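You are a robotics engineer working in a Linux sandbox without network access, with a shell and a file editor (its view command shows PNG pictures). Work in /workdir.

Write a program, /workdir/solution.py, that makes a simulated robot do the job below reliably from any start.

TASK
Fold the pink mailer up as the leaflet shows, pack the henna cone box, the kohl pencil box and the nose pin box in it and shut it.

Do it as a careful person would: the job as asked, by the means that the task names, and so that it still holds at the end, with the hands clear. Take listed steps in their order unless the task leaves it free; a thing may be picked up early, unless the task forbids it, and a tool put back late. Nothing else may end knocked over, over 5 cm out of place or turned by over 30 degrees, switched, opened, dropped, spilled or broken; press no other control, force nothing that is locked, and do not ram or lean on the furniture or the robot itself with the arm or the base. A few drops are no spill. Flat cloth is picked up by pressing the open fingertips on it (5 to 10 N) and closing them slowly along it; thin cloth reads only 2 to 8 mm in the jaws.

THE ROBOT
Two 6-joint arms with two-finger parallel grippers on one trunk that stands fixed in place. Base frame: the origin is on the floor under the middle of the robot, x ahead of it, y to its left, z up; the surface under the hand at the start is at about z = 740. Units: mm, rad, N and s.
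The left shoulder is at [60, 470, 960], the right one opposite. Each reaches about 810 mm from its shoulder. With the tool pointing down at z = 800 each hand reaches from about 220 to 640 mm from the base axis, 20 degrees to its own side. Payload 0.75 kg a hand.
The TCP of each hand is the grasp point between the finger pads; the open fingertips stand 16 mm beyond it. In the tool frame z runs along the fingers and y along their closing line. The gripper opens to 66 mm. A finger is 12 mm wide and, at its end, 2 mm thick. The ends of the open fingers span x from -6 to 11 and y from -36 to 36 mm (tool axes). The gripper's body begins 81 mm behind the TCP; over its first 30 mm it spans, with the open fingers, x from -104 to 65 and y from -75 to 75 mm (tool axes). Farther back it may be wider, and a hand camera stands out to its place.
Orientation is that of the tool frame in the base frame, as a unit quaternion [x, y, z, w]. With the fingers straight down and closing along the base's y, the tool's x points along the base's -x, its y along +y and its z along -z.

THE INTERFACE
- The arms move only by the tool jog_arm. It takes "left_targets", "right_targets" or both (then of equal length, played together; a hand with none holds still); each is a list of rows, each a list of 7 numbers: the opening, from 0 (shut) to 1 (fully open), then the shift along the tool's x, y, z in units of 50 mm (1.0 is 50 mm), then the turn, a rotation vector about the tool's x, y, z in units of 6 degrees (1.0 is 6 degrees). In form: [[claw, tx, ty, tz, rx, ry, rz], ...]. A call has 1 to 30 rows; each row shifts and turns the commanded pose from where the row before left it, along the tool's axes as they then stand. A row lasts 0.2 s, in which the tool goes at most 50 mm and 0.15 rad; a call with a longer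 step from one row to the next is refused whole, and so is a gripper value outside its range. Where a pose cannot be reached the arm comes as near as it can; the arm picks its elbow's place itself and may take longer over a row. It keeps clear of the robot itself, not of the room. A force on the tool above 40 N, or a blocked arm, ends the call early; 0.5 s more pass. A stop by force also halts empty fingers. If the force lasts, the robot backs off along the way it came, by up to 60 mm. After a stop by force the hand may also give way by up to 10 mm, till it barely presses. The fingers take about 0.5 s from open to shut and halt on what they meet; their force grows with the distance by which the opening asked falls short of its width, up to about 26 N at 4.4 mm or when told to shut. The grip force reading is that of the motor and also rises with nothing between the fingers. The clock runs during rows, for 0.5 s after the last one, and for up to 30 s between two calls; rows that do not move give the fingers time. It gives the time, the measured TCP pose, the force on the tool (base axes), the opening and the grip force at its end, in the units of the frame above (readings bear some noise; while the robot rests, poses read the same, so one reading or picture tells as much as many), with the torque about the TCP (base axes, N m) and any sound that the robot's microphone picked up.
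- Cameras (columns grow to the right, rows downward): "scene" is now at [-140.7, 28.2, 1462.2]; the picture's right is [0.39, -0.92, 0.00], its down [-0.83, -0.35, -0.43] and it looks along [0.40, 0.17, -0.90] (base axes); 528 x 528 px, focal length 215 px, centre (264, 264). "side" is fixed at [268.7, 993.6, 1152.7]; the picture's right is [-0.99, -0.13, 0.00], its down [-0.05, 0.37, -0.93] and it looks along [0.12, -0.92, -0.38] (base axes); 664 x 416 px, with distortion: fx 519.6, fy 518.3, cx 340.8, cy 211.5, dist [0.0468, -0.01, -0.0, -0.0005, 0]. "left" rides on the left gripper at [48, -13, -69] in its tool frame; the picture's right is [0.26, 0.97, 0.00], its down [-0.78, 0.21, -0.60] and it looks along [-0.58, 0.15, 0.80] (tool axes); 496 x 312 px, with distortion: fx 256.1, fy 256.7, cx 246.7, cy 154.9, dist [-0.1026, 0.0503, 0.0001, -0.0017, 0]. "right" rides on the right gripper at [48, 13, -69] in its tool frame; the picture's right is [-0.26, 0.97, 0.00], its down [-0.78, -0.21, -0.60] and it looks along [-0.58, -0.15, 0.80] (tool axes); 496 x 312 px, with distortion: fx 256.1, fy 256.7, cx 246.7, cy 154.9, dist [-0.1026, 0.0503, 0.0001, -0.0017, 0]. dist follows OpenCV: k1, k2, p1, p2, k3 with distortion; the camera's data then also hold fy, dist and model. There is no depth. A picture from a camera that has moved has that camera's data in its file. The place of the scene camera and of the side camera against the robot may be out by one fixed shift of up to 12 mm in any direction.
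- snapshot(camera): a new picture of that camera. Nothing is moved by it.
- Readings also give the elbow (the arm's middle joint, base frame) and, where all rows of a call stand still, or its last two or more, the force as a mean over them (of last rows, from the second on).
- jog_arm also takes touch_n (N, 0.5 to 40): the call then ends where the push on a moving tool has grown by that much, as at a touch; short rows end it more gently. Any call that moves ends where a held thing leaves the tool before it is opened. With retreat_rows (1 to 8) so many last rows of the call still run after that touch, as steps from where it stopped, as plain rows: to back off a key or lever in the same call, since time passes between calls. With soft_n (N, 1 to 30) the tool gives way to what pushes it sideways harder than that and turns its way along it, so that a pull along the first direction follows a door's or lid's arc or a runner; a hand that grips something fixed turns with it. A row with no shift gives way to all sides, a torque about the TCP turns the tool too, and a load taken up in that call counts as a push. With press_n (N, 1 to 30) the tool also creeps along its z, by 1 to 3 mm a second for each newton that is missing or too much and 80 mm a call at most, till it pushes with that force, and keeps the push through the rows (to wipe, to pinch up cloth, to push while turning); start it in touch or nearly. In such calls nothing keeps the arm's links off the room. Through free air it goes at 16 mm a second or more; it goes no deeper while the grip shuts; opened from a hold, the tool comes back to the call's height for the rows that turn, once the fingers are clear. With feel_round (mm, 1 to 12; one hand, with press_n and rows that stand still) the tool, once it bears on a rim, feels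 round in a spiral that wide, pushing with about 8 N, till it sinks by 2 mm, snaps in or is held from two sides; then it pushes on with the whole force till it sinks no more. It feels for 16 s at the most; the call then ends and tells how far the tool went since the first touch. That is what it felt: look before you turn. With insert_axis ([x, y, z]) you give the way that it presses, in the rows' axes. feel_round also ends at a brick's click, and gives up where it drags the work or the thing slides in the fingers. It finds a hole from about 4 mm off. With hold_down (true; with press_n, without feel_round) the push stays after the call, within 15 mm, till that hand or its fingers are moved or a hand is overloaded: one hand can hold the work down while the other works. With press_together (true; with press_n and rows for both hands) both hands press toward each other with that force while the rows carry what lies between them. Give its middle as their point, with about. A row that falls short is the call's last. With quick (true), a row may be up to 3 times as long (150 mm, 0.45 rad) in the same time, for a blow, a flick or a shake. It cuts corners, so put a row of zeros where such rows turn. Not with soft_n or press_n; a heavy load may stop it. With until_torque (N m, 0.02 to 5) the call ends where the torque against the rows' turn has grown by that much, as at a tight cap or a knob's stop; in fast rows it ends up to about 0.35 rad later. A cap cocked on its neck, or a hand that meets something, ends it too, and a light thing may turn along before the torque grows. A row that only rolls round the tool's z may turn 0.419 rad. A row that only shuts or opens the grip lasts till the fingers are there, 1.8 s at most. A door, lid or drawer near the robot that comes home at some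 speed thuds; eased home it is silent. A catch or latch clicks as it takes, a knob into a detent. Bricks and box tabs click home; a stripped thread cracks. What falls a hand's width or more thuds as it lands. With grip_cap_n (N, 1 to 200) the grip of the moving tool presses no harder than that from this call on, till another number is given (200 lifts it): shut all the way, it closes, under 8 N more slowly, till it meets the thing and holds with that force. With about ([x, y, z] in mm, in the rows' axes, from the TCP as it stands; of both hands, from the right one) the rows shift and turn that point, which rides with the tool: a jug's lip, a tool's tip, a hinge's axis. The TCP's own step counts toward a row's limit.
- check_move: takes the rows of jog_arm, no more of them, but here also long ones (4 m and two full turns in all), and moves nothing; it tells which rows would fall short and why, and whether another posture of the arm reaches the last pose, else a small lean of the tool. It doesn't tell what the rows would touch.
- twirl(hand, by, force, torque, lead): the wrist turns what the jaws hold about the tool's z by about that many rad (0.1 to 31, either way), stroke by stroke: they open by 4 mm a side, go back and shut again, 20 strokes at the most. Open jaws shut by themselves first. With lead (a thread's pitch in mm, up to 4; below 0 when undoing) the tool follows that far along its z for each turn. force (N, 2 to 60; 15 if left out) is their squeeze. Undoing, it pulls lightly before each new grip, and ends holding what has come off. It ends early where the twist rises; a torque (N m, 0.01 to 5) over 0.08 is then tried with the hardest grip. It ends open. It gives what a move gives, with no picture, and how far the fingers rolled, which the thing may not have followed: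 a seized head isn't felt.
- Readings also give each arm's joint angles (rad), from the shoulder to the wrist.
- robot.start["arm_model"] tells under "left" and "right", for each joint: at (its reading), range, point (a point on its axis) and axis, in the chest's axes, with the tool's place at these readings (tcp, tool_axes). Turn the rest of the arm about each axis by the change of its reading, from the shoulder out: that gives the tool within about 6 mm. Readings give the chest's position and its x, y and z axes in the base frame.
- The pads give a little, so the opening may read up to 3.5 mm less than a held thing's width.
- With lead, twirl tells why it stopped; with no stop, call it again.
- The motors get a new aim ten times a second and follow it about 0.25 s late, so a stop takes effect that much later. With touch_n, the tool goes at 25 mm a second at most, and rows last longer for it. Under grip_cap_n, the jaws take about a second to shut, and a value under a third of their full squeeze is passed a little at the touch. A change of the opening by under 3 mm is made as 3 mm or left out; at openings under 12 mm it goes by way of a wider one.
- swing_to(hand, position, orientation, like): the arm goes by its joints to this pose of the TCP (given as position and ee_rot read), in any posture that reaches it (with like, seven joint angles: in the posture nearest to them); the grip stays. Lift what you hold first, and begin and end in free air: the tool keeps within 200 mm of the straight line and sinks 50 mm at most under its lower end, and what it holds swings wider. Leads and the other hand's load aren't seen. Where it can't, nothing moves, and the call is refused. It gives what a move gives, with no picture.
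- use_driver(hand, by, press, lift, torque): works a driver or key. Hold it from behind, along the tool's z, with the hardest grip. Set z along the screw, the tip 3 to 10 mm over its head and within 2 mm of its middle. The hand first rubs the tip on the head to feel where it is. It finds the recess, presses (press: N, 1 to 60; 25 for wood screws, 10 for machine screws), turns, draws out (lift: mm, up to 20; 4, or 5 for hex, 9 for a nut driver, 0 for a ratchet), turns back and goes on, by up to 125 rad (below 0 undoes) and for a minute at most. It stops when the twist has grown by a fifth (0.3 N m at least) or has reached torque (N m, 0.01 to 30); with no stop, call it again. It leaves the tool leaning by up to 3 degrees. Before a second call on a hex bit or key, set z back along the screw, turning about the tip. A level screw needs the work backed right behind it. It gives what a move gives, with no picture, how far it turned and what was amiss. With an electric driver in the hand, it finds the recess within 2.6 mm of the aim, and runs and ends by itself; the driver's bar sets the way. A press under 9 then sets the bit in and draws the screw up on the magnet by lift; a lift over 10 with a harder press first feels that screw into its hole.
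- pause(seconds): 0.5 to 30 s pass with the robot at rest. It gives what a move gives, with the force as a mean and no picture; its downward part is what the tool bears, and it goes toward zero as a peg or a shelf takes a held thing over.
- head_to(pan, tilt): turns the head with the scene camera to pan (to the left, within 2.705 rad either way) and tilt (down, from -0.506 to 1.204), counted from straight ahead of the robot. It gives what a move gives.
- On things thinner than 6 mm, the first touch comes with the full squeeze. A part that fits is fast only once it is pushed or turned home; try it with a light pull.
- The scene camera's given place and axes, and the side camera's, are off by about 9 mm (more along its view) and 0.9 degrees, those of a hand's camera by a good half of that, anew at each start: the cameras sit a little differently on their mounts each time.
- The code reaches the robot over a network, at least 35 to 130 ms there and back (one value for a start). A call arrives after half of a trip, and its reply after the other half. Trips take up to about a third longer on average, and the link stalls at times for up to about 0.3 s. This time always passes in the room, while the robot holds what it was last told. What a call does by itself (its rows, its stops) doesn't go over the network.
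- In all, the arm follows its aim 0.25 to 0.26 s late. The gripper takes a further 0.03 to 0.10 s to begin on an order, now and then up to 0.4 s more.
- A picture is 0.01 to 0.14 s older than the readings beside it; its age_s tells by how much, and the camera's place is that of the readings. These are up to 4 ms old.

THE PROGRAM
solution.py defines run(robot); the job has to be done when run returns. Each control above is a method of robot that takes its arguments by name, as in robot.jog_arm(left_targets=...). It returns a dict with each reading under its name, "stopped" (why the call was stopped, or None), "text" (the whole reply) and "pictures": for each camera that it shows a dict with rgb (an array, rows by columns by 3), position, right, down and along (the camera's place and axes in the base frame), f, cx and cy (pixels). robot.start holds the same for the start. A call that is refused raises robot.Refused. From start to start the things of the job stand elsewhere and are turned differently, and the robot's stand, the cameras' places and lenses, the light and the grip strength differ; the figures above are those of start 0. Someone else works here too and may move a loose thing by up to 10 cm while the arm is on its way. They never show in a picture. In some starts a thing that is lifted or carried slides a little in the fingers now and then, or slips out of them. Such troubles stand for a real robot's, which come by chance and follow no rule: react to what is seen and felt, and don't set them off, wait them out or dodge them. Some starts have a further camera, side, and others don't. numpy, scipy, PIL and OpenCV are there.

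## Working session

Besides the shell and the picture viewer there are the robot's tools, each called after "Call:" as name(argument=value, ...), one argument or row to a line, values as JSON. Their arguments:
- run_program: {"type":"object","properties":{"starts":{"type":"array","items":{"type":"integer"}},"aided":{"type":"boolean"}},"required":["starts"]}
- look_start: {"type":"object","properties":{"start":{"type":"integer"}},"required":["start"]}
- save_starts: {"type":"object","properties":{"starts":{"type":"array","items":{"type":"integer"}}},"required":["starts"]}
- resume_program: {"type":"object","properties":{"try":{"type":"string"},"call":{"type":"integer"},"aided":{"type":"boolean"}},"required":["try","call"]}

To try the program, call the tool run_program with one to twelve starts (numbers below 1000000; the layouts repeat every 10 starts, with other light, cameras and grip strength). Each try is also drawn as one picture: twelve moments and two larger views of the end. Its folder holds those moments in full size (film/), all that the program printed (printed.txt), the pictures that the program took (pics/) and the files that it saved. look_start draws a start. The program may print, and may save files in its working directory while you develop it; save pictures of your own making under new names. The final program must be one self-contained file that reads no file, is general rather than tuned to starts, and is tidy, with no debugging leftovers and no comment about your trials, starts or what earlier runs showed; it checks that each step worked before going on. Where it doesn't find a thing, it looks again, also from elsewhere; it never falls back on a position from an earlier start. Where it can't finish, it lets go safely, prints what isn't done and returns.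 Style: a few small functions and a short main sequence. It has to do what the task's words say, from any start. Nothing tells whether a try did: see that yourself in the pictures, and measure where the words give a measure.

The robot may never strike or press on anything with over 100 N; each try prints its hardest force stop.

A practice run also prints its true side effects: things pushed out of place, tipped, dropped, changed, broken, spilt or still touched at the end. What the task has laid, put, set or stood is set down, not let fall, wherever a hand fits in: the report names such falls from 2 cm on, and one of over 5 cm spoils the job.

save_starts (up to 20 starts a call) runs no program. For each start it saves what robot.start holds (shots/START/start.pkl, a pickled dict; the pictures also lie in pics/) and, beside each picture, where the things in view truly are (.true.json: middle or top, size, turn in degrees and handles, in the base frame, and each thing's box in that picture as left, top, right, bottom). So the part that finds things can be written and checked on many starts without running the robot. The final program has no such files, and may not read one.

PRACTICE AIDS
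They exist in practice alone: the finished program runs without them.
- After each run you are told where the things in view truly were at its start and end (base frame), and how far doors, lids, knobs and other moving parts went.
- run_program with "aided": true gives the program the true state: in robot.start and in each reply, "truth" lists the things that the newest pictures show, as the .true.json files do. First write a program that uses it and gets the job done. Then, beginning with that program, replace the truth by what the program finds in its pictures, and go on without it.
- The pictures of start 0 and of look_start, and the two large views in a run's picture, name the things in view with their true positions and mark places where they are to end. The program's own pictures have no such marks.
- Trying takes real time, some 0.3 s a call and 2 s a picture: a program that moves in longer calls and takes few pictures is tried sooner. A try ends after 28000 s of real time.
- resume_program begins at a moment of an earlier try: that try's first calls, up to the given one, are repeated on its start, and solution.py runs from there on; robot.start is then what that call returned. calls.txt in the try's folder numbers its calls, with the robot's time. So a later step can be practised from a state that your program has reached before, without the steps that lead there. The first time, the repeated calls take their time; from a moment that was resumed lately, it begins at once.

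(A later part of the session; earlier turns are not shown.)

```bash
cd /workdir && cat core.py
```

```text
import contextlib
import itertools
import re
import traceback  # dbg

import cv2
import numpy as np
from scipy.ndimage import map_coordinates
from scipy.optimize import least_squares
from scipy.spatial.transform import Rotation

TABLE = 740.0
CARD = 3.0
JAW = 66.0
TIP = np.array([3.7, 0.0, 16.0])        # middle of the fingertips in the tool frame
SIDE = {'left': 1, 'right': -1}


class Failed(Exception):
    """A step could not be done."""


class Stopped(Failed):
    """A move was cut short."""


class Slipped(Stopped):
    """What was held left the fingers, in this row of the move."""


# ---------------------------------------------------------------- geometry

def unit(a):
    return np.asarray(a, float) / np.linalg.norm(a)


def spin(vector):
    return cv2.Rodrigues(np.asarray(vector, float))[0]


def turn(axis, degrees):
    return spin(unit(axis) * np.radians(degrees))


def rotvec(R):
    return Rotation.from_matrix(R).as_rotvec()


def frame(R=np.eye(3), p=(0, 0, 0)):
    T = np.eye(4)
    T[:3, :3], T[:3, 3] = R, p
    return T


def flat(x, y, yaw, z=TABLE):
    return frame(turn((0, 0, 1), yaw), (x, y, z))


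def carry(T, points):
    return np.asarray(points, float) @ T[:3, :3].T + T[:3, 3]


def nudge(T, x):
    """T shifted by x[:3] and turned by x[3:] (mm at an arm of 200 mm)."""
    return frame(spin(x[3:6] / 200) @ T[:3, :3], T[:3, 3] + x[:3])


def squared(columns):
    U, _, V = np.linalg.svd(np.array(columns, float).T)
    return U @ V


def between(A, B, t):
    R = spin(rotvec(B[:3, :3] @ A[:3, :3].T) * t) @ A[:3, :3]
    return frame(R, A[:3, 3] * (1 - t) + B[:3, 3] * t)


def apart(A, B):
    return np.linalg.norm(A[:3, 3] - B[:3, 3]), np.linalg.norm(rotvec(A[:3, :3] @ B[:3, :3].T))


def above(T, height):
    return frame(p=(0, 0, height)) @ T


def near(A, B, length):
    return apart(A, B)[0] < length and apart(A, B)[1] < length / 170


HOME = flat(370, 15, 0)                 # where the mailer is worked on


# ---------------------------------------------------------------- arms

class Arm:
    """One arm: its kinematics, its measured faults and the state of its command."""
    JOINTS = [0, 1, 3, 4, 5, 6]
    LAG = np.array([[-2.5, -5.5, -13, -3, -5.5, -2], [2.5, 0, 2.5, 3, 4.5, 2]]) / 1000
    GIVE = np.array([60, 30, 25, 45, 35, 60]) / 1000
    STIFFNESS = np.array([110, 300, 330, 80, 160, 15]) * 1000.0

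    def __init__(self, name, start):
        model, chest = start['arm_model'][name], np.array([0, 0, 960.0])
        self.name, self.side = name, SIDE[name]
        self.zero = np.array(model['at'])[self.JOINTS]
        self.range = np.array(model['range'])[self.JOINTS]
        self.pivots = np.array(model['point'])[self.JOINTS] + chest
        self.axes = np.array([unit(a) for a in np.array(model['axis'])[self.JOINTS]])
        self.rest = frame(squared(model['tool_axes']), model['tcp'] + chest)
        self.offset = np.zeros(6)           # true joint angles less their readings
        self.mount = None                   # the camera in the tool frame
        self.command = self.zero.copy()     # joint angles last commanded
        self.goal = self.zero.copy()        # joint readings last aimed at
        self.sense = np.zeros(6)            # way in which each joint last moved
        self.load = np.zeros(6)             # what is commanded on top, to push
        self.lag = self.LAG.copy()          # how far each joint trails, going back and going on
        self.run = np.zeros(6)              # how far each joint has gone since it last turned back
        self.opening = JAW
        self.pinned = None                  # where the fingertips hold the mailer down
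        self.read(start)

    def read(self, reply):
        self.q = np.array(reply[self.name + '_joint angles'])[self.JOINTS]
        self.gap = reply[self.name + '_finger_gap']
        self.force = np.array(reply[self.name + '_wrist_force'])

    def forward(self, q):
        """Tool frame and Jacobian at these joint angles."""
        R, t, axes, pivots = np.eye(3), np.zeros(3), [], []
        for axis, pivot, angle in zip(self.axes, self.pivots, q - self.zero):
            axes.append(R @ axis)
            pivots.append(R @ pivot + t)
            R = R @ spin(axis * angle)
            t = pivots[-1] - R @ pivot
        T = frame(R, t) @ self.rest
        return T, np.vstack([np.cross(axes, T[:3, 3] - pivots).T, 200 * np.transpose(axes)])

    def tool(self, q):
        return self.forward(q + self.offset)[0]

    def tip(self, q=None):
        """True frame of the fingertips."""
        return self.tool(self.q if q is None else q) @ frame(p=TIP)

    def solve(self, tip, q, anew=0):
        """Joint readings near q that bring the fingertips to this frame, or None.

        With anew (1 or -1), the wrist is bent that way, whatever posture q leads to."""
        want, q = tip @ frame(p=-TIP), q + self.offset
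        for _ in range(80):
            T, J = self.forward(q)
            miss = np.r_[want[:3, 3] - T[:3, 3], 200 * rotvec(want[:3, :3] @ T[:3, :3].T)]
            if np.linalg.norm(miss) < 0.02:
                break
            step = np.linalg.solve(J.T @ J + 9 * np.eye(6), J.T @ miss)
            q = q + step * min(1, 0.3 / np.abs(step).max())
        else:
            return None
        if anew:
            if q[4] * anew < 0:
                q = q * [1, 1, 1, 1, -1, 1] + [0, 0, 0, np.pi, 0, np.pi]
            q = (q + np.pi) % (2 * np.pi) - np.pi
        q = q - self.offset
        low = self.range[:, 0] + [0.05, 0.05, 0.25, 0.05, 0.05, 0.05]
        return q if np.all((q > low) & (q < self.range[:, 1] - 0.05)) else None

    def swing(self, tip):
        """Joint readings, one set a row, that lead to this frame by an even turn of all joints."""
        end = self.solve(tip, self.goal, anew=True)
        if end is None:
            raise Failed(f'the {self.name} hand cannot reach {tip[:3, 3].round()}')
        count = int(np.max(np.abs(end - self.goal) / [0.06, 0.06, 0.07, 0.1, 0.1, 0.12])) + 1
        return [self.goal + (end - self.goal) * k / count for k in range(1, count + 1)]

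    def follow(self, tip):
        q = self.solve(tip, self.goal)
        if q is None:
            raise Failed(f'the {self.name} hand cannot reach {tip[:3, 3].round()}')
        return q

    def pressing(self, tip, force, point=None):
        """The frame to aim at so that the fingers, held up at this frame, push with that force."""
        q = self.follow(tip)
        tool, J = self.forward(q + self.offset)
        lever = (tip[:3, 3] if point is None else point) - tool[:3, 3]
        return self.tip(q + J.T @ np.r_[force, np.cross(lever, force) / 200] / self.STIFFNESS)

    def aim(self, q):
        """Command the joints to q, with their friction and sag allowed for; gives the tool's step."""
        step = np.where(np.abs(q - self.goal) > 3e-4, q - self.goal, 0)
        self.run = np.where(step * self.sense < 0, 0, self.run) + np.abs(step)
        self.sense = np.where(step, np.sign(step), self.sense)
        self.goal = self.goal + step
        wrist = carry(self.forward(self.goal)[0], (0, 0, -200)) - self.pivots[1]
        back, on = self.lag - np.outer([1, 0], [0, 8.8e-5 * np.hypot(*wrist[:2]), 0, 0, 0, 0])
        before = self.forward(self.command)[0]
        self.command = self.goal + (on + back) / 2 + self.sense * (on - back) / 2 + self.load
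        return before, self.forward(self.command)[0]

    def rows(self, before, after, count):
        rows = []
        for k in range(count):
            step = np.linalg.inv(between(before, after, k / count)) @ between(before, after, (k + 1) / count)
            rows.append([self.opening / JAW, *step[:3, 3] / 50, *rotvec(step[:3, :3]) / np.radians(6)])
        return np.array(rows).tolist()

    def learn(self):
        """After a move through free air, take what the joints lack of their goal as lag."""
        for lag, sense in zip(self.lag, (-1, 1)):
            lag += 0.25 * np.clip(self.goal - self.q, -0.006, 0.006) * (self.sense == sense) * (self.run > 0.02)
        self.run[:] = 0

    def trim(self):
        """Set the command to make up for what the joints lack of their goal."""
        miss = self.goal - self.q
        self.load = self.load + np.where(miss * self.sense > 0, miss, 0)
        self.sense = np.where(np.abs(miss) > 0.002, np.sign(miss), self.sense)

    def lose_command(self):
        """After a stop, the command lies where the arm has got to."""
        self.command, self.goal, self.sense = self.q.copy(), self.q.copy(), np.zeros(6)


class Rig:
    """The robot with its two arms, and what it knows of the things."""

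    def __init__(self, robot):
        self.robot = robot
        self.left, self.right = self.arms = [Arm(name, robot.start) for name in SIDE]
        self.clicked = self.carrying = False
        self.whites = {}                    # the table's colour in each camera
        self.surveys = []                   # frames of the blank, each with the hands' sights of it
        self.head = None                    # true frame of the scene camera
        self.base = HOME                    # frame of the mailer's base
        self.angles = {}                    # its hinge angles, as expected
        self.fitted = {}                    # and as last seen
        self.pictures = []                  # in these pictures
        self.places = {}                    # for each box, where it was left and which arm was there

    def other(self, arm):
        return self.left if arm is self.right else self.right

    def jog(self, rows, **options):
        self.reply = self.robot.jog_arm(**{arm.name + '_targets': r for arm, r in rows.items()}, **options)
        for arm in self.arms:
            arm.read(self.reply)
        self.clicked |= 'click' in self.reply['text']
        return self.reply['stopped']

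    def play(self, rows, **options):
        count = max(len(r) for r in rows.values())
        for arm in rows:
            rows[arm] = rows[arm] + [[arm.opening / JAW] + [0] * 6] * (count - len(rows[arm]))
        for k in range(0, count, 30):
            stopped = self.jog({arm: r[k:k + 30] for arm, r in rows.items()}, **options)
            short = [arm for arm in rows if f'{arm.name} hand out of reach' in self.reply['text']]
            for arm in rows if short else ():
                arm.lose_command()
            if stopped:
                self.recover({arm: arm.goal for arm in self.arms if arm not in rows})
            if 'held thing left' in (stopped or ''):
                raise Slipped(k + int(re.search(r'row (\d+)', stopped + ' row 30')[1]))
            if stopped or short:
                raise Stopped(f"a move was cut short: {stopped or 'out of reach'}")

    def recover(self, goals):
        """A stop leaves both commands where the arms are; a hand that was at rest takes up its own again."""
        for attempt in range(4):
            rows = {}
            for arm in self.arms:
                arm.lose_command()
            if not goals or attempt == 3:
                return
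            self.step(rows, goals, pace=8)
            if not self.jog(rows):
                return

    def step(self, rows, goals, pace=48):
        """Add the rows that take the arms to these joint angles together, by pace mm a row at most."""
        steps = {arm: arm.aim(q) for arm, q in goals.items()}
        count = int(max(max(length / pace, angle / 0.14) for length, angle in (apart(*s) for s in steps.values()))) + 1
        for arm, step in steps.items():
            rows.setdefault(arm, []).extend(arm.rows(*step, count))

    def move(self, ways, pace=30, free=True, exact=False, loaded=False):
        """Take the arms through their lists of fingertip frames together, by pace mm a row.

        A frame may come paired with the opening that the fingers take on the way to it."""
        rows, ends, here = {}, [], {arm: arm.tip(arm.goal) for arm in ways}
        for arm in () if loaded else ways:
            arm.load = np.zeros(6)
        for k in range(max(len(way) for way in ways.values())):
            there = {arm: way[min(k, len(way) - 1)] for arm, way in ways.items()}
            for arm in ways:
                if isinstance(there[arm], tuple):
                    there[arm], arm.opening = there[arm]
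            spans = [apart(here[arm], there[arm]) for arm in ways]
            count = int(max(max(length / pace, angle / min(0.1, pace / 100)) for length, angle in spans)) + 1
            for t in np.arange(1, count + 1) / count:
                self.step(rows, {arm: arm.follow(between(here[arm], there[arm], t)) for arm in ways}, min(48, 1.5 * pace))
            here = there
            ends.append(len(rows[arm]))
        try:
            self.play(rows)
        except Slipped as slip:
            print('slip', slip)  # dbg
            if self.carrying:
                raise
            done = min(int(np.searchsorted(ends, slip.args[0])), len(ends) - 1)
            return self.move({arm: way[min(done, len(way) - 1):] for arm, way in ways.items()}, pace, False, exact, loaded)
        for arm in ways if free else ():
            arm.learn()
        for _ in range(2 if exact else 0):
            off = [arm for arm in ways if apart(arm.tip(), here[arm])[0] > 1.2]
            for arm in off:
                arm.trim()
            if off:
                self.settle({arm: arm.goal for arm in off})

    def settle(self, goals, pace=48):
        """Command the arms anew to joint angles close by."""
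        rows = {}
        self.step(rows, goals, pace)
        try:
            self.play(rows)
        except Slipped:
            if self.carrying:
                raise
            self.settle(goals, pace)

    def push(self, arm, way, pace=8, stride=2, settle=0):
        """Move against springy card, making up on the way for what the joints give under its load."""
        for part in [way[k:k + stride] for k in range(0, len(way), stride)] + [way[-1:]] * settle:
            self.move({arm: part}, pace, free=False, loaded=True)
            arm.load = np.clip(arm.load + arm.goal - arm.q, -arm.GIVE, arm.GIVE)

    def bear(self, arm, force):
        """Push with the fingertips where they are."""
        tool, J = arm.forward(arm.goal + arm.offset)
        lever = arm.tip(arm.goal)[:3, 3] - tool[:3, 3]
        arm.load = J.T @ np.r_[force, np.cross(lever, force) / 200] / arm.STIFFNESS
        arm.sense = np.where(np.abs(arm.load) > 0.002, np.sign(arm.load), arm.sense)
        self.settle({arm: arm.goal}, pace=4)

    def jump(self, arm, tip, wrist=1):
        """Swing the arm to this frame; its command is then known exactly."""
        q = arm.solve(tip, arm.goal, anew=wrist)
        tool = arm.forward(q)[0]
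        arm.read(self.robot.swing_to(hand=arm.name, position=tool[:3, 3].tolist(), like=np.insert(q, 2, 0).tolist(),
                                     orientation=Rotation.from_matrix(tool[:3, :3]).as_quat().tolist()))
        arm.lose_command()
        arm.command, arm.load = q, np.zeros(6)
< truncated lines 353-464 >
... 1), size, 0)


def finger_edges(gap):
    """Points, directions and outward sides of the fingers' outline, in the tool frame."""
    edges = []
    for s in (1, -1):
        for d in np.linspace(3, 38, 12):
            far, near = np.array([-0.358, s * 0.098, -1]), np.array([0.208, s * 0.416, -1])
            edges.append([(-0.88, s * gap / 2, 16) + d * far, far, (-3, 0, 0)])
            edges.append([(8.71, s * (gap / 2 + 2.71), 16) + d * near, near, (0, 3 * s, 0)])
        edges += [[(x, s * gap / 2, 16), (1, 0, 0), (0, 0, 3)] for x in np.linspace(1, 6.7, 6)]
    return np.array(edges, float).transpose(1, 0, 2)


def find_mount(pictures, nominal, gap):
    """The camera's frame on the hand, from the outline of the open fingers."""
    picture, edges = pictures[0], finger_edges(gap)
    dark = -np.max([p.light for p in pictures], axis=0)
    soft = cv2.GaussianBlur(np.clip(dark, -110, -60), (0, 0), 2)
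    shifts = np.array(list(itertools.product(np.arange(-15, 15.1, 1.5), repeat=3)))
    at, normal = picture.pixels(edges[0] - shifts[:, None], nominal), picture.normals(*edges, nominal)[1]
    score = np.nansum(sample(soft, at - 4 * normal) - sample(soft, at + 4 * normal), axis=1)
    x = np.r_[shifts[score.argmax()], 0, 0, 0]
    for reach in (8, 4, 2, 2):
        at, normal = picture.normals(*edges, nudge(nominal, x))
        found, size = steps_across(dark, at, normal, reach, 1.5)
        x = least_squares(lambda x: np.r_[
            ((picture.pixels(edges[0], nudge(nominal, x)) - found) * normal).sum(1)[size > 30] / 0.3,
            x[:3] / 5, x[3:] / 1.2], x, loss='soft_l1').x
    return nudge(nominal, x)


# ---------------------------------------------------------------- the mailer

def mailer_panels():
    """Name: (parent, point on the hinge, axis, outline), on the flat blank with x towards the lid."""
    def both_sides(*half):
        return np.array([(u, -v) for u, v in half] + [*half[::-1]])
    panels = {'base': (None, (0, 0), (1, 0), both_sides((-56.5, 98.3), (56.5, 98.3))),
              'front': ('base', (-56.5, 0), (0, 1), both_sides((-119.6, 94.9), (-56.5, 94.9))),
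              'back': ('base', (56.5, 0), (0, -1), both_sides((56.5, 94.9), (119.6, 94.9))),
              'lid': ('back', (119.6, 0), (0, -1), both_sides((119.6, 87.5), (229.2, 87.5))),
              'flap': ('lid', (229.2, 0), (0, -1), both_sides((229.2, 82.3), (269.7, 81.9), (278.9, 75.3), (285, 67.6)))}
    ear = np.array([(60, 94.9), (117.7, 94.9), (116, 122.5), (101.9, 147.7), (60, 147.7)])
    for name, parent, v, outline in (
            ('outer', 'base', 98.3, [(-58.1, 98.3), (58.1, 98.3), (58.1, 161.4), (-58.1, 161.4)]),
            ('top', 'outer', 161.4, [(-55, 161.4), (55, 161.4), (54, 168), (-54, 168)]),
            ('inner', 'top', 168, [(-54, 168), (54, 168), (51, 230.2), (-51, 230.2)]),
            ('front ear', 'front', 94.9, (ear * [-1, 1])[::-1]), ('back ear', 'back', 94.9, ear),
            ('wing', 'lid', 86.9, [(122, 86.9), (222, 86.9), (203.7, 140.6), (170.6, 140.8), (164.6, 138.6),
                                   (143.3, 123.3), (128.2, 106.9)])):
        for s in (1, -1):
            panels[name, s] = (parent if parent in panels else (parent, s), (0, s * v), (s, 0),
                               (np.array(outline) * [1, s])[::s])
    return panels


def rim(outline):
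    """Points along a panel's outline, with the edge's direction and its outward side at each."""
    edges = []
    for a, b in zip(outline, np.roll(outline, -1, 0)):
        count, d = int(np.linalg.norm(b - a) / 5) + 1, unit(b - a)
        edges += [[(*(a + (b - a) * (k + 0.5) / count), CARD / 2), (*d, 0), (d[1], -d[0], 0)] for k in range(count)]
    return np.array(edges).transpose(1, 0, 2)


PANELS = mailer_panels()
HINGES = list(PANELS)[1:]
RIMS = {name: rim(panel[3]) for name, panel in PANELS.items()}


def folded(name, angles):
    """The frame that takes a panel from the flat blank to its place at these hinge angles."""
    parent, pivot, axis, _ = PANELS[name]
    if parent is None:
        return np.eye(4)
    R, pivot = turn((*axis, 0), angles.get(name, 0)), np.array([*pivot, CARD / 2])
    return folded(parent, angles) @ frame(R, pivot - R @ pivot)


def shadow(picture, base, angles):
    """Where the mailer shows in the picture."""
    mask = np.zeros(picture.pink.shape, np.float32)
    for name in PANELS:
        at = picture.pixels(carry(base @ folded(name, angles), RIMS[name][0])) - 0.5
        at = at[~np.isnan(at[:, 0])]
        if len(at) > 2:
            cv2.fillPoly(mask, [np.int32(at * 8)], 1, shift=3)
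    return mask


def silhouette(picture, base, angles, reach):
    """Points on the mailer's outline in the picture, the pixels at which they are found, their normals,
    and how the points move with the base's x, y and yaw and with each hinge."""
    frames, parts = {name: base @ folded(name, angles) for name in PANELS}, []
    for name, T in frames.items():
        points, along, outward = RIMS[name]
        eye = carry(np.linalg.inv(T), picture.place[:3, 3]) - points
        points = carry(T, points + np.outer(((eye * outward).sum(1) < 0) * np.sign(eye[:, 2]), (0, 0, CARD / 2)))
        rates = np.zeros((len(points), 3, 3 + len(HINGES)))
        rates[:, :2, :2], rates[:, :, 2] = np.eye(2), np.cross((0, 0, np.pi / 180), points - base[:3, 3])
        while name != 'base':
            parent, pivot, axis, _ = PANELS[name]
            lever = points - carry(frames[name], (*pivot, CARD / 2))
            rates[:, :, 3 + HINGES.index(name)] = np.cross(frames[name][:3, :2] @ np.radians(axis), lever)
            name = parent
        parts.append((points, along @ T[:3, :3].T, outward @ T[:3, :3].T, rates))
    points, along, outward, rates = map(np.concatenate, zip(*parts))
    (at, normal), mask = picture.normals(points, along, outward), shadow(picture, base, angles)
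    found, size = steps_across(picture.pink, at, normal, reach, 1.5, picture.lit)
    good = (size > 0.1) & (sample(mask, at + 2 * normal) + sample(mask, at + 5 * normal) < 0.1)
    good &= (sample(mask, at - 3 * normal) > 0.9) & (sample(picture.pink, found + 3 * normal) < 0.15)
    good &= sample(picture.clear, found) > 0.5
    return points[good], found[good], normal[good], rates[good]


def misses(picture, points, found, normal, place=None):
    return np.nan_to_num(((picture.pixels(points, place) - found) * normal).sum(1))


def fit_mailer(pictures, base, angles):
    """The base's frame and the hinge angles that fit the mailer's outline in the pictures.

    Hinges expected at 0 or 90 degrees are held there by the table or by other panels; the others spring."""
    x = first = np.array([*base[:2, 3], np.degrees(rotvec(base[:3, :3])[2]), *[angles.get(h, 0) for h in HINGES]])
    firm = np.r_[0.05, 0.05, 0.2, np.where(first[3:] % 90 == 0, 0.7, 0.1)] ** 2
    for reach in (18, 12, 8, 5, 3, 3):
        matrix, pull = np.diag(firm), firm * (first - x)
        for picture in pictures:
            coarse = np.linalg.norm(picture.place[:3, 3] - base[:3, 3]) / picture.data['f']
            points, found, normal, rates = silhouette(picture, flat(*x[:3]), dict(zip(HINGES, x[3:])), int(reach / coarse) + 2)
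            miss = misses(picture, points, found, normal)
            slope = np.stack([misses(picture, points + step, found, normal) - miss for step in np.eye(3)], 1)
            noise = 0.3 ** 2 + (slope ** 2).sum(1)
            J, weight = np.einsum('ni,nij->nj', slope, rates), 0.2 / (noise + (2.5 * miss / reach) ** 2)
            matrix, pull = matrix + (J.T * weight) @ J, pull - (J.T * weight) @ miss
        x = x + np.linalg.solve(matrix, pull)
    return flat(*x[:3]), dict(zip(HINGES, x[3:]))


def agreement(pictures, base, angles):
    """The area, in square cm, of pink less table in the pictures where the mailer should show."""
    return sum((shadow(p, base, angles) * p.votes()).sum()
               * (np.linalg.norm(p.place[:3, 3] - base[:3, 3]) / p.data['f']) ** 2 for p in pictures) / 100


def spot_mailer(picture, base, angles, yaws):
    """How well the mailer matches a picture of the scene at best, and where; it is turned from base by one of the yaws."""
    def grid(xs, ys):
        return np.stack(np.meshgrid(xs, ys, [TABLE + CARD], indexing='ij'), -1)[:, :, 0]
    places, tries = grid(range(100, 800, 4), range(-620, 680, 4)), []
    around = picture.pixels(grid(*(base[:2, 3:] + np.arange(-320, 321, 4))))
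    view = np.nan_to_num(sample(picture.votes(), picture.pixels(places)))
    for yaw in yaws:
        turned = base @ flat(0, 0, yaw, 0)
        shape = np.nan_to_num(sample(shadow(picture, turned, angles), around))
        score = cv2.filter2D(view, -1, shape, borderType=cv2.BORDER_CONSTANT) / shape.sum()
        tries.append((score.max(), frame(turned[:3, :3], places.reshape(-1, 3)[score.argmax()] - (0, 0, CARD))))
    return max(tries, key=lambda found: found[0])


def locate(rig):
    """Look for the mailer with all cameras; gives the frame of its base."""
    rig.pictures = pictures = [rig.look(arm) for arm in (None, *rig.arms)]
    elsewhere = spot_mailer(pictures[0], rig.base, rig.angles, range(-36, 37, 4))[1]
    here, there = (fit_mailer(pictures, base, rig.angles) for base in (rig.base, elsewhere))
    rig.base, rig.fitted = there if agreement(pictures, *there) > agreement(pictures, *here) + 8 else here
    return rig.base


def measure(rig, hinge):
    """The angle of a hinge in the last pictures, however far it is from the expected one."""
    def score(angle):
        return agreement(rig.pictures, rig.base, {**rig.fitted, hinge: angle}) - 0.08 * abs(angle - rig.fitted[hinge])
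    angles = rig.fitted[hinge] + np.arange(-120, 121, 10)
    best = max(angles[(angles > min(rig.fitted[hinge] - 1, -70 if hinge == 'lid' else -25)) & (angles < 160)], key=score)
    if best != rig.fitted[hinge]:
        rig.angles[hinge] = best
        rig.base, rig.fitted = fit_mailer(rig.pictures, rig.base, rig.angles)
    return rig.fitted[hinge]


# ---------------------------------------------------------------- calibration

def fit_camera(picture, blank, reaches, doubt):
    """Move the picture's camera till the flat blank's outline fits; gives the points that do."""
    first, x = picture.place, np.zeros(6)
    for reach in reaches:
        edges = silhouette(picture, blank, {}, reach)[:3]
        x = least_squares(lambda x: np.r_[misses(picture, *edges, nudge(first, x)), x / doubt],
                          x, loss='cauchy', f_scale=reach / 5, max_nfev=15).x
        picture.place = nudge(first, x)
    return [part[np.abs(misses(picture, *edges)) < 0.7] for part in edges]


def sight(arm, q, picture, blank):
    """The blank's outline in a hand's picture, however far the arm's readings are out."""
    tries = []
    for first in (36, 24, 14):
        picture.place = arm.tool(q) @ arm.mount
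        tries.append(fit_camera(picture, blank, (first, 14, 8, 5, 3), 20))
    points, found, normal = max(tries, key=lambda edges: len(edges[0]))
    return arm, q, picture, (carry(np.linalg.inv(blank), points), found, normal)


def calibrate(rig):
    """Fit the joint offsets of both arms to all their sights of the blank; gives its latest frame."""
    def placed(x):
        return [blank @ flat(*own, 0) for (blank, _), own in zip(rig.surveys, x[24:].reshape(-1, 3))]

    def residuals(x):
        own, out = dict(zip(rig.arms, x[:24].reshape(2, 12))), [x[24:] / 20]
        for blank, (_, sights) in zip(placed(x), rig.surveys):
            for arm, q, picture, edges in sights:
                camera = arm.forward(q + own[arm][:6] / 200)[0] @ nudge(arm.mount, own[arm][6:])
                out.append(misses(picture, *edges, np.linalg.inv(blank) @ camera) / 3)
        return np.concatenate(out + [own[arm] / [3, 3, 3, 8, 8, 8, 0.4, 0.4, 0.4, 1, 1, 1] for arm in rig.arms])

    x = least_squares(residuals, np.zeros(24 + 3 * len(rig.surveys)), loss='soft_l1', f_scale=0.5, max_nfev=30).x
    print('calibrate', x, [len(s[3][0]) for s in rig.surveys[-1][1]], residuals(x).std() * 3)  # dbg
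    for arm, own in zip(rig.arms, x[:24].reshape(2, 12)):
        arm.offset, arm.mount = own[:6] / 200, nudge(arm.mount, own[6:])
    return placed(x)[-1]


def parked(arm):
    return hand((330, 15 + arm.side * 270, 960), camera=(-0.3, arm.side, 0))


def park(rig, *arms):
    rig.swing({arm: parked(arm) for arm in arms or rig.arms})


def reachable(arm, tip):
    """The frame, drawn in towards the shoulder as far as is needed."""
    inward = unit([60 - tip[0, 3], 470 * arm.side - tip[1, 3], 0])
    for shift in range(0, 300, 15):
        moved = frame(tip[:3, :3], tip[:3, 3] + shift * inward)
        if arm.solve(moved, arm.goal, anew=True) is not None:
            return moved
    raise Failed('no view of the mailer is within reach')


def tour(rig, arm, blank):
    """Views of the blank from several postures of the arm."""
    s, views = arm.side, [(arm, arm.q, rig.look(arm))]
    for p, point, camera in (((70, 90 * s, 210), (-0.3, -0.2 * s, -1), (-1, 0, 0)),
                             ((-20, 170 * s, 130), (0, -1.0 * s, -1), (-1, 0, 0)),
                             ((30, 130 * s, 110), (0.4, -0.8 * s, -1), (0, 0, 1)),
                             ((0, 100 * s, 140), (0.4, 0, -1), (-1, 0, 0)),
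                             ((20, 120 * s, 110), (0, 0, -1), (-0.3, s, 0))):
        rig.swing({arm: reachable(arm, hand(carry(blank, p), point, camera))})
        views.append((arm, arm.q, rig.look(arm)))
    park(rig, arm)
    if arm.mount is None:
        nominal = np.mean([np.linalg.inv(arm.tool(q)) @ picture.place for _, q, picture in views], 0)
        arm.mount = find_mount([view[2] for view in views], frame(squared(nominal[:3, :3].T), nominal[:3, 3]), JAW)
    return views


def spot_blank(rig):
    """Rough frame of the flat blank, and the picture of the scene that shows it."""
    for aside in (0, 200, 0):
        rig.swing({arm: frame(p=(0, aside * arm.side, 0)) @ parked(arm) for arm in rig.arms})
        picture = rig.look()
        match, blank = spot_mailer(picture, HOME, {}, range(-180, 180, 3))
        if match > 0.45:
            return blank, picture
    raise Failed('the mailer is not to be seen')


def survey(rig):
    """Find the flat blank, and calibrate both arms and all cameras on it."""
    blank = spot_blank(rig)[0]
    for _ in range(4):
        before, views = blank, [view for arm in rig.arms for view in tour(rig, arm, blank)]
        blank, picture = spot_blank(rig)
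        if near(before, blank, 10):
            break
    else:
        raise Failed('the mailer does not lie still')
    rig.surveys.append((blank, [sight(*view, blank) for view in views]))
    rig.base = calibrate(rig)
    fit_camera(picture, rig.base, (8, 4, 3, 3), np.array([9, 9, 9, 3, 3, 3]))
    rig.head = picture.place


def get_ready(rig):
    for arm in rig.arms:
        rig.jump(arm, parked(arm))
    rig.robot.head_to(pan=0.0, tilt=1.0)
    survey(rig)
```

```bash
cd /workdir && cat boxes.py dev.py devsol.py; cat solution.py | head -80
```

```text
from core import *

# name: size, and the least and the most of its hue, saturation and brightness against the table
BOXES = {'kohl pencil box': ((130, 28, 16), (218, 0.4, 0.2), (252, 1, 9)),
         'henna cone box': ((125, 40, 18), (110, 0.3, 0.2), (168, 1, 9)),
         'nose pin box': ((55, 45, 18), (33, 0.4, 0.5), (68, 1, 9))}


def corners(size):
    return np.array(list(itertools.product((-0.5, 0.5), (-0.5, 0.5), (0, 1)))) * size


def kernel(size):
    return cv2.getStructuringElement(cv2.MORPH_ELLIPSE, (size, size))


def colour_blobs(picture, name):
    """The pixels of each patch in the colour of a box."""
    _, least, most = BOXES[name]
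    mask = cv2.inRange(picture.hsv, least, most) & (picture.hsv[..., 1] * picture.hsv[..., 2] > 0.14)
    mask = mask & (cv2.blur(np.float32(mask), (3, 3)) > 0.3)
    count, labels = cv2.connectedComponents(cv2.dilate(mask, kernel(5)))
    hue = (picture.hsv[..., 0] - least[0]) / (most[0] - least[0])
    blobs = [np.argwhere(mask & (labels == k)) for k in range(1, count)]
    return [blob[:, ::-1] + 0.5 for blob in blobs if len(blob) > 25 and 0.2 < np.median(hue[tuple(blob.T)]) < 0.8]


def fit_box(picture, size, blob, level):
    """The frame of a box that fills this patch, and by how many mm its outline misses that of the patch."""
    ways = np.array([(np.cos(a), np.sin(a)) for a in np.radians(range(0, 360, 15))])
    rim = blob[(blob @ ways.T).argmax(0)]
    seen, extent = sample(picture.clear, rim) > 0.5, (rim * ways).sum(1) + 0.5
    middle = picture.on_level(blob.mean(0), level + size[2])
    scale = np.linalg.norm(middle - picture.place[:3, 3]) / picture.data['f']
    if seen.sum() < 8 or not 0.15 < len(blob) * scale ** 2 / (size[0] * size[1]) < 4:
        return np.inf, None

    def misses(x):
        outline = picture.pixels(carry(flat(*x, level), corners(size)))
        over = np.nan_to_num((outline @ ways.T).max(0) - extent, nan=50) * scale
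        return np.where(seen, over, np.minimum(over, 0.02 * over))
    fit = min((least_squares(misses, [*middle[:2], yaw]) for yaw in (0, 45, 90, 135)), key=lambda f: f.cost)
    return np.sqrt(2 * fit.cost / seen.sum()), flat(*fit.x, level)


def spot_box(picture, name, level, worst):
    """What looks like this box in the picture, as its outline's miss and its frame, the likeliest first."""
    fits = [fit_box(picture, BOXES[name][0], blob, level) for blob in colour_blobs(picture, name)]
    print('spot', name, *[f'{miss:.1f}@{box[:2, 3]}' for miss, box in fits if miss < worst + 4 and abs(box[1, 3]) < 640])  # dbg
    return sorted((fit for fit in fits if fit[0] < worst and apart(fit[1], HOME)[0] < 680), key=lambda fit: fit[0])
from core import *
import pickle
np.set_printoptions(precision=1,suppress=True,linewidth=200)
SHORT={'left':'L','right':'R','front':'F','back':'B','ear':'e','wall':'','outer':'o','inner':'i','top':'t','lid':'lid','wing':'w','tuck':'','flap':'flap'}
N=[0]
TN={'front wall':'front','back wall':'back','lid':'lid','lid tuck flap':'flap','tuck flap':'flap'}
for w,s_ in (('left',1),('right',-1)):
    TN.update({f'{w} outer wall':('outer',s_),f'{w} wall top':('top',s_),f'{w} inner wall':('inner',s_),f'{w} front ear':('front ear',s_),f'{w} back ear':('back ear',s_),f'{w} lid wing':('wing',s_)})
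def short(n): return n if isinstance(n,str) else 'LR'[n[1]<0]+''.join(w[0] for w in n[0].split())
def truth(rig,cams=('side',),tag=None,known={}):
    T=dict(known)
    for c in cams:
        r=rig.robot.snapshot(camera=c)
        for t in r.get('truth',[]): T[t['name']]=t
        if tag and c==cams[0]: N[0]+=1;cv2.imwrite(f's{N[0]:03d}_{tag}_{c}.jpg',r['pictures'][c]['rgb'][:,:,::-1])
    A={TN[n[12:]]:t['now'] for n,t in T.items() if 'now' in t and n.startswith('pink')}
    P,Q=[],[]
    for n,t in T.items():
        if 'now' in t and n.startswith('pink'):
            k=TN[n[12:]];par,piv,ax,out=PANELS[k]
            if par=='base': P.append((*piv,1.5));Q.append(t['pivot'])
    m=T.get('pink mailer');B=None
    if m: P.append((0,0,1.5));Q.append(m['centre'])
    for n,t in T.items():
        if 'now' in t and n.startswith('pink'):
            k=TN[n[12:]];par,piv,ax,out=PANELS[k]
            if par!='base' and par in A and (PANELS[par][0]=='base' or PANELS[par][0] in A):
                pv={'wing':(172.5,piv[1]),'front ear':(-88.7,piv[1]),'back ear':(88.7,piv[1])}.get(k[0],piv)
                if k[0] not in ('wing','front ear','back ear'): P.append(carry(folded(par,A),(*pv,1.5)));Q.append(t['pivot'])
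    if len(P)>=2 or m:
        P=np.array(P);Q=np.array(Q);f=least_squares(lambda x:np.r_[(carry(flat(*x),P)-Q)[:,:2].ravel(),(x[2]-m['yaw']-90) if m else 0],[*Q.mean(0)[:2],0]);B=flat(*f.x)
    rig.A,rig.T=A,T
    return B,A
def fmt(A,names=None): return ' '.join(f'{short(k)}={v:.0f}' for k,v in A.items() if (abs(v)>=0.6 if names is None else short(k) in names.split()))
def pose(B): return None if B is None else np.array([*B[:2,3],np.degrees(np.arctan2(B[1,0],B[0,0]))])

def cam(rig): return 'side' if 'side' in rig.robot.start['pictures'] else 'scene'
def peek(rig,tag,names=None):
    B,A=truth(rig,(cam(rig),),tag.replace(' ','_'));print(f'[{N[0]}]',tag,pose(B),fmt(A,names) if names else news(rig,A),'F',*[a.force.round().astype(int) for a in rig.arms],'gap',*[round(a.gap) for a in rig.arms]);return B
Rig.peek=peek
LAST={}
def news(rig,A):
    out={k:v for k,v in A.items() if abs(v-LAST.get(k,0))>=2};LAST.update(out);return ' '.join(f'{short(k)}={v:.0f}' for k,v in out.items())
K=[0];SEEN={};ERR=[]
def seen(rig,name,reply,picture):
    for t in reply.get('truth',[]): SEEN[t['name']]=t
Rig.seen=seen
def box(rig,name,T):
    t=SEEN.get(name)
    print('box',name[:5],pose(T),*(('err',pose(T)[:2]-t['centre'][:2],round((pose(T)[2]-t['yaw']+90)%180-90),'tilt',t['tilt']) if t else ()))
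Rig.box=box
def where(): return '.'.join(f.name for f in traceback.extract_stack() if f.filename.endswith('job.py') and f.name not in ('run','achieve'))
def record(rig,B,A):
    K[0]+=1
    pickle.dump(dict(tag=where(),B=B,A=A,fit=(rig.base,rig.fitted),prior=dict(rig.angles),pics=[dict(data={**p.data,'rgb':cv2.imencode('.png',p.data['rgb'])[1]},place=p.place,white=p.white) for p in rig.pictures],
        arms=[dict(tip=a.tip(),gap=a.gap,force=a.force,q=a.q) for a in rig.arms]),open(f'view{K[0]:03d}.pkl','wb'))
import builtins
real=builtins.print
def watch():
    import core,boxes,job,dev
    def to_file(*a):
        real(*a,file=open('log.txt','a'))
        if str(a[0]).startswith(('Stopped','The mailer')): real(*a)
    for m in (core,boxes,job,dev): m.print=to_file
    def locate(rig):
        SEEN.clear();before=rig.base;B=core.locate(rig);T,A=truth(rig,(),known=SEEN);SEEN.clear();record(rig,T,A)
        if T is not None:
            ERR.append(pose(B)-pose(T));d=ERR[-1]-np.median(ERR[-9:],0)
            if np.abs(d).max()>2.5: print('LOC',K[0],where(),d)
        elif not near(before,B,8): print('JUMP',K[0],where(),pose(before),pose(B))
        return B
    def measure(rig,h):
        a=core.measure(rig,h);t=rig.A.get(h);print('meas',K[0],short(h),round(a),t);return a
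    job.locate,job.measure=locate,measure
def mark(rig,tag):
    rig.peek('== '+tag);print('   at',pose(rig.base),'err',np.median(ERR[-9:],0) if ERR else '','t',round(rig.reply['clock']))
    c=rig.robot.pause(seconds=0.5)['clock']
    pickle.dump((c,{**{k:v for k,v in rig.__dict__.items() if k not in ('robot','reply','pictures')},'surveys':[0]*len(rig.surveys)}),open(f'state_{tag}.pkl','wb'))
Rig.mark=mark
def resume(robot,run,tag):
    import glob
    rig=Rig.__new__(Rig);rig.robot=robot;rig.__dict__.update(pickle.load(open(glob.glob(f'/workdir/runs/{run}*')[0]+f'/state_{tag}.pkl','rb'))[1]);return rig
import sys; sys.path.insert(0,'/workdir')
import dev, job
def run(robot):
    dev.watch(); job.run(robot)
 CREASE MODEL: constant yield moment (~0.28 Nm/165mm), spring-back 0.36*max+7.5; fingertip outside mu~0.5. Flap couple crease OK (061 crease_flap=753, rest 66). Tuck needs lid pre-set (shut it with flap outside, hold 4 s).
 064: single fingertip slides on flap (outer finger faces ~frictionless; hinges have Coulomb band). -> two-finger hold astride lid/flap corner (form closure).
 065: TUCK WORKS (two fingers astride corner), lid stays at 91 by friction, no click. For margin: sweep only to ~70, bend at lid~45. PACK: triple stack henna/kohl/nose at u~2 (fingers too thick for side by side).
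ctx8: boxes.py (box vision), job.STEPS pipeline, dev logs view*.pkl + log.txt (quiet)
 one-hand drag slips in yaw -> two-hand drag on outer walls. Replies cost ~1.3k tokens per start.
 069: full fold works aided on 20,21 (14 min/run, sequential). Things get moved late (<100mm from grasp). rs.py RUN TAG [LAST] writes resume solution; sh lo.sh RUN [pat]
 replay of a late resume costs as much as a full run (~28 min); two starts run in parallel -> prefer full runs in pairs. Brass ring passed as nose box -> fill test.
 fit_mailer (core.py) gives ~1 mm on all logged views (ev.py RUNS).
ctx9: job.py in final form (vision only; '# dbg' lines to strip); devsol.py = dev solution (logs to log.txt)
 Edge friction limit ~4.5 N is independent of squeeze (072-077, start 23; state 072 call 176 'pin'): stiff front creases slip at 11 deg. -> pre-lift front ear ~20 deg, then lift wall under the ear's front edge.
import sys; sys.path.insert(0,'/workdir')
import dev, job
from dev import *
from job import *
def trial(rig,arm,squeeze=7,off=2,tilt=5.5,down=0,follow=0,roll=0,yaw=0,v0=20,r=63.1,camera=-1):
    M=job.locate(rig)@crease(-56.5, v0, 180);R=rig.right
    def at(v, w, a=0):
        return M @ frame(p=(0,v,w)) @ frame(turn((0,1,0),roll)@turn((0,0,1),yaw)) @ upright((0, 0, 0), camera,tilt-follow*a)
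    def st(): 
        B,A=truth(rig,('left',));p=carry(np.linalg.inv(M)@arm.tip(),[(0,arm.gap/2,0),(0,-arm.gap/2,0)]);q=p[p[:,1].argmin()];p=p[p[:,1].argmax()]
        return f"{A.get('front')} g{arm.gap:.0f} F{arm.force[0]:.0f},{arm.force[2]:.0f} p{p[2]:.1f}|"
    rig.grip({arm: JAW}, rows=2, grip_cap_n=200)
    rig.swing({arm: at(r + 3, 75)})
    rig.move({arm: [at(r + 3, 9)]});out=[]
    for w in range(1, -12, -1):
        rig.move({arm: [at(r + 3, w)]}, pace=2, free=False)
        if arm.force[2] > 4.5+down:
            break
    rig.grip({arm: 0}, rows=3, grip_cap_n=squeeze);out+=[w,st()]
    rig.move({arm: [at(r + off, 2)]}, pace=1.5, free=False)
    for a in (9,12,15,18,21,24,27,30):
        rig.move({arm: [at(*polar(r, a)[1:] + (off, 0.5),a-4)]}, pace=1.5, free=False);out+=[st()]
        if rig.A['front'] < 1 or rig.A['front']>25: break
    real(squeeze,tilt,down,follow,roll,yaw,v0,':',*out)
    ok=rig.A['front']>25
    if ok: rig.move({arm:[at(r+3,4)]},pace=2,free=False)
    return ok
def run(robot):
    dev.watch(); rig=resume(robot,'072','pin');rig.bear(rig.right,(-4,0,0))
    for k in (dict(follow=1),dict(down=18)):
        if trial(rig,rig.left,**k): break
```

```bash
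cd /workdir && sed -n 335,425p job.py
```

```text
def by_finger(tip, side, gap=JAW):
    """The hand's frame that puts the finger on that side where the tip frame has the middle."""
    return tip @ frame(p=(0, -np.sign(tip[:3, 1] @ side) * gap / 2, 0))


def crease(u, v, towards):
    """A frame on a crease, with its y pointing out along the panel in that compass direction."""
    return flat(u, v, towards - 90, 0)


def polar(r, degrees, behind=0):
    """A place in a crease's frame, r along the raised panel and so far behind its middle."""
    return carry(frame(turn((1, 0, 0), degrees), (0, 0, CARD / 2)), (0, r, -behind))


def upright(p, camera, tilt=5.5, gap=JAW):
    """The hand astride a crease, leaning outwards by tilt, with its outer fingertip at p."""
    return by_finger(hand(p, lean(tilt, 90), (camera, 0, 0)), (0, 1, 0), gap)


def path(keys, steps):
    """Rows of numbers, with so many more filled in between each and the next."""
    keys = np.array(keys, float)
    return [a + (b - a) * k / steps for a, b in zip(keys, keys[1:]) for k in range(steps)] + [keys[-1]]


def lift_edge(rig, arm, M, r, camera, squeeze, last):
    """Press one finger's pad against the edge of a lying panel and raise it; tells if it is still there."""
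    def at(v, w):
        return M @ upright((0, v, w), camera)
    rig.grip({arm: JAW}, rows=2, grip_cap_n=200)
    rig.swing({arm: at(r + 3, 75)})
    rig.move({arm: [at(r + 3, 9)]})
    for w in range(1, -9, -1):
        rig.move({arm: [at(r + 3, w)]}, pace=2, free=False)
        if arm.force[2] > 4.5:
            break
    rig.grip({arm: 0}, rows=3, grip_cap_n=squeeze)
    rig.move({arm: [at(r + 3, 2)]}, pace=1.5, free=False)
    gaps = [arm.gap]  # dbg
    for a in range(9, last + 1, 9):
        way = [at(*polar(r, a + k)[1:] + (16 - 2 * squeeze, 0.5)) for k in (-6, -3, 0)]
        rig.move({arm: way}, pace=1.5 + a / 30, free=False)
        gaps.append(arm.gap)  # dbg
        if arm.gap < 6:
            break
    rig.grip({arm: 0}, rows=3)
    print('lift', w, *[round(g) for g in gaps], arm.gap)  # dbg
    return arm.gap > 0.5


def stand_up(rig, arm, place, r, camera, held, squeeze=5):
    """Stand up the flat panel at this crease of the blank; it stays between the fingers, at the angles in held.

    A first, short lift leaves the panel's edge clear of the table, which gives the finger a sure hold."""
    lift_edge(rig, arm, rig.base @ place, r, camera, squeeze, 27)
    rig.angles.update({hinge: min(angle, 16) for hinge, angle in held.items()})
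    for squeeze in (min(squeeze, 6), 7, 6, 8, 5, 7):
        M = locate(rig) @ place
        if lift_edge(rig, arm, M, r, camera, squeeze, 54):
            rig.move({arm: [(M @ upright((0, 2, 0.7 * r), camera, gap=28), 28)]}, pace=6, free=False)
            rig.angles.update(held)
            return locate(rig) @ place
    raise Failed('a panel could not be lifted')


def fold_over(rig, arm, M, r, camera, last, tilt=5.5):
    """Push the panel that stands between the fingers over to the last angle, and let it spring back."""
    def at(a, r=r):
        return M @ upright(polar(r, a, 2), camera, np.interp(a, (90, 145), (5.5, tilt)), 28)
    way = [at(a) for a in (*range(90, last - 5, 15), last)]
    rig.push(arm, way, settle=1)
    set_crease(rig)
    rig.move({arm: way[-2::-1] + [at(70), at(60, r + 35), above(at(60, r + 35), 30)]}, pace=12, free=False)


def fold_front(rig, arm):
    M = stand_up(rig, arm, crease(-56.5, 20, 180), 63.1, -1, {'front': 80, ('front ear', 1): -3, ('front ear', -1): -3}, 7)
    fold_over(rig, arm, M, 43, -1, 146)


def fold_front_ear(rig, arm):
    s = arm.side

    def behind(a):
        p = carry(folded(('front ear', s), {'front': 84, ('front ear', s): a}), (-70.5, s * 136.9, -0.5))
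        return rig.base @ posed(p, 45, np.interp(a, (-10, 70), (100, 70)) * s, -90 * s)
    start = frame(p=(-8, 0, 0)) @ behind(-35)
    rig.grip({arm: 0}, rows=1)
```

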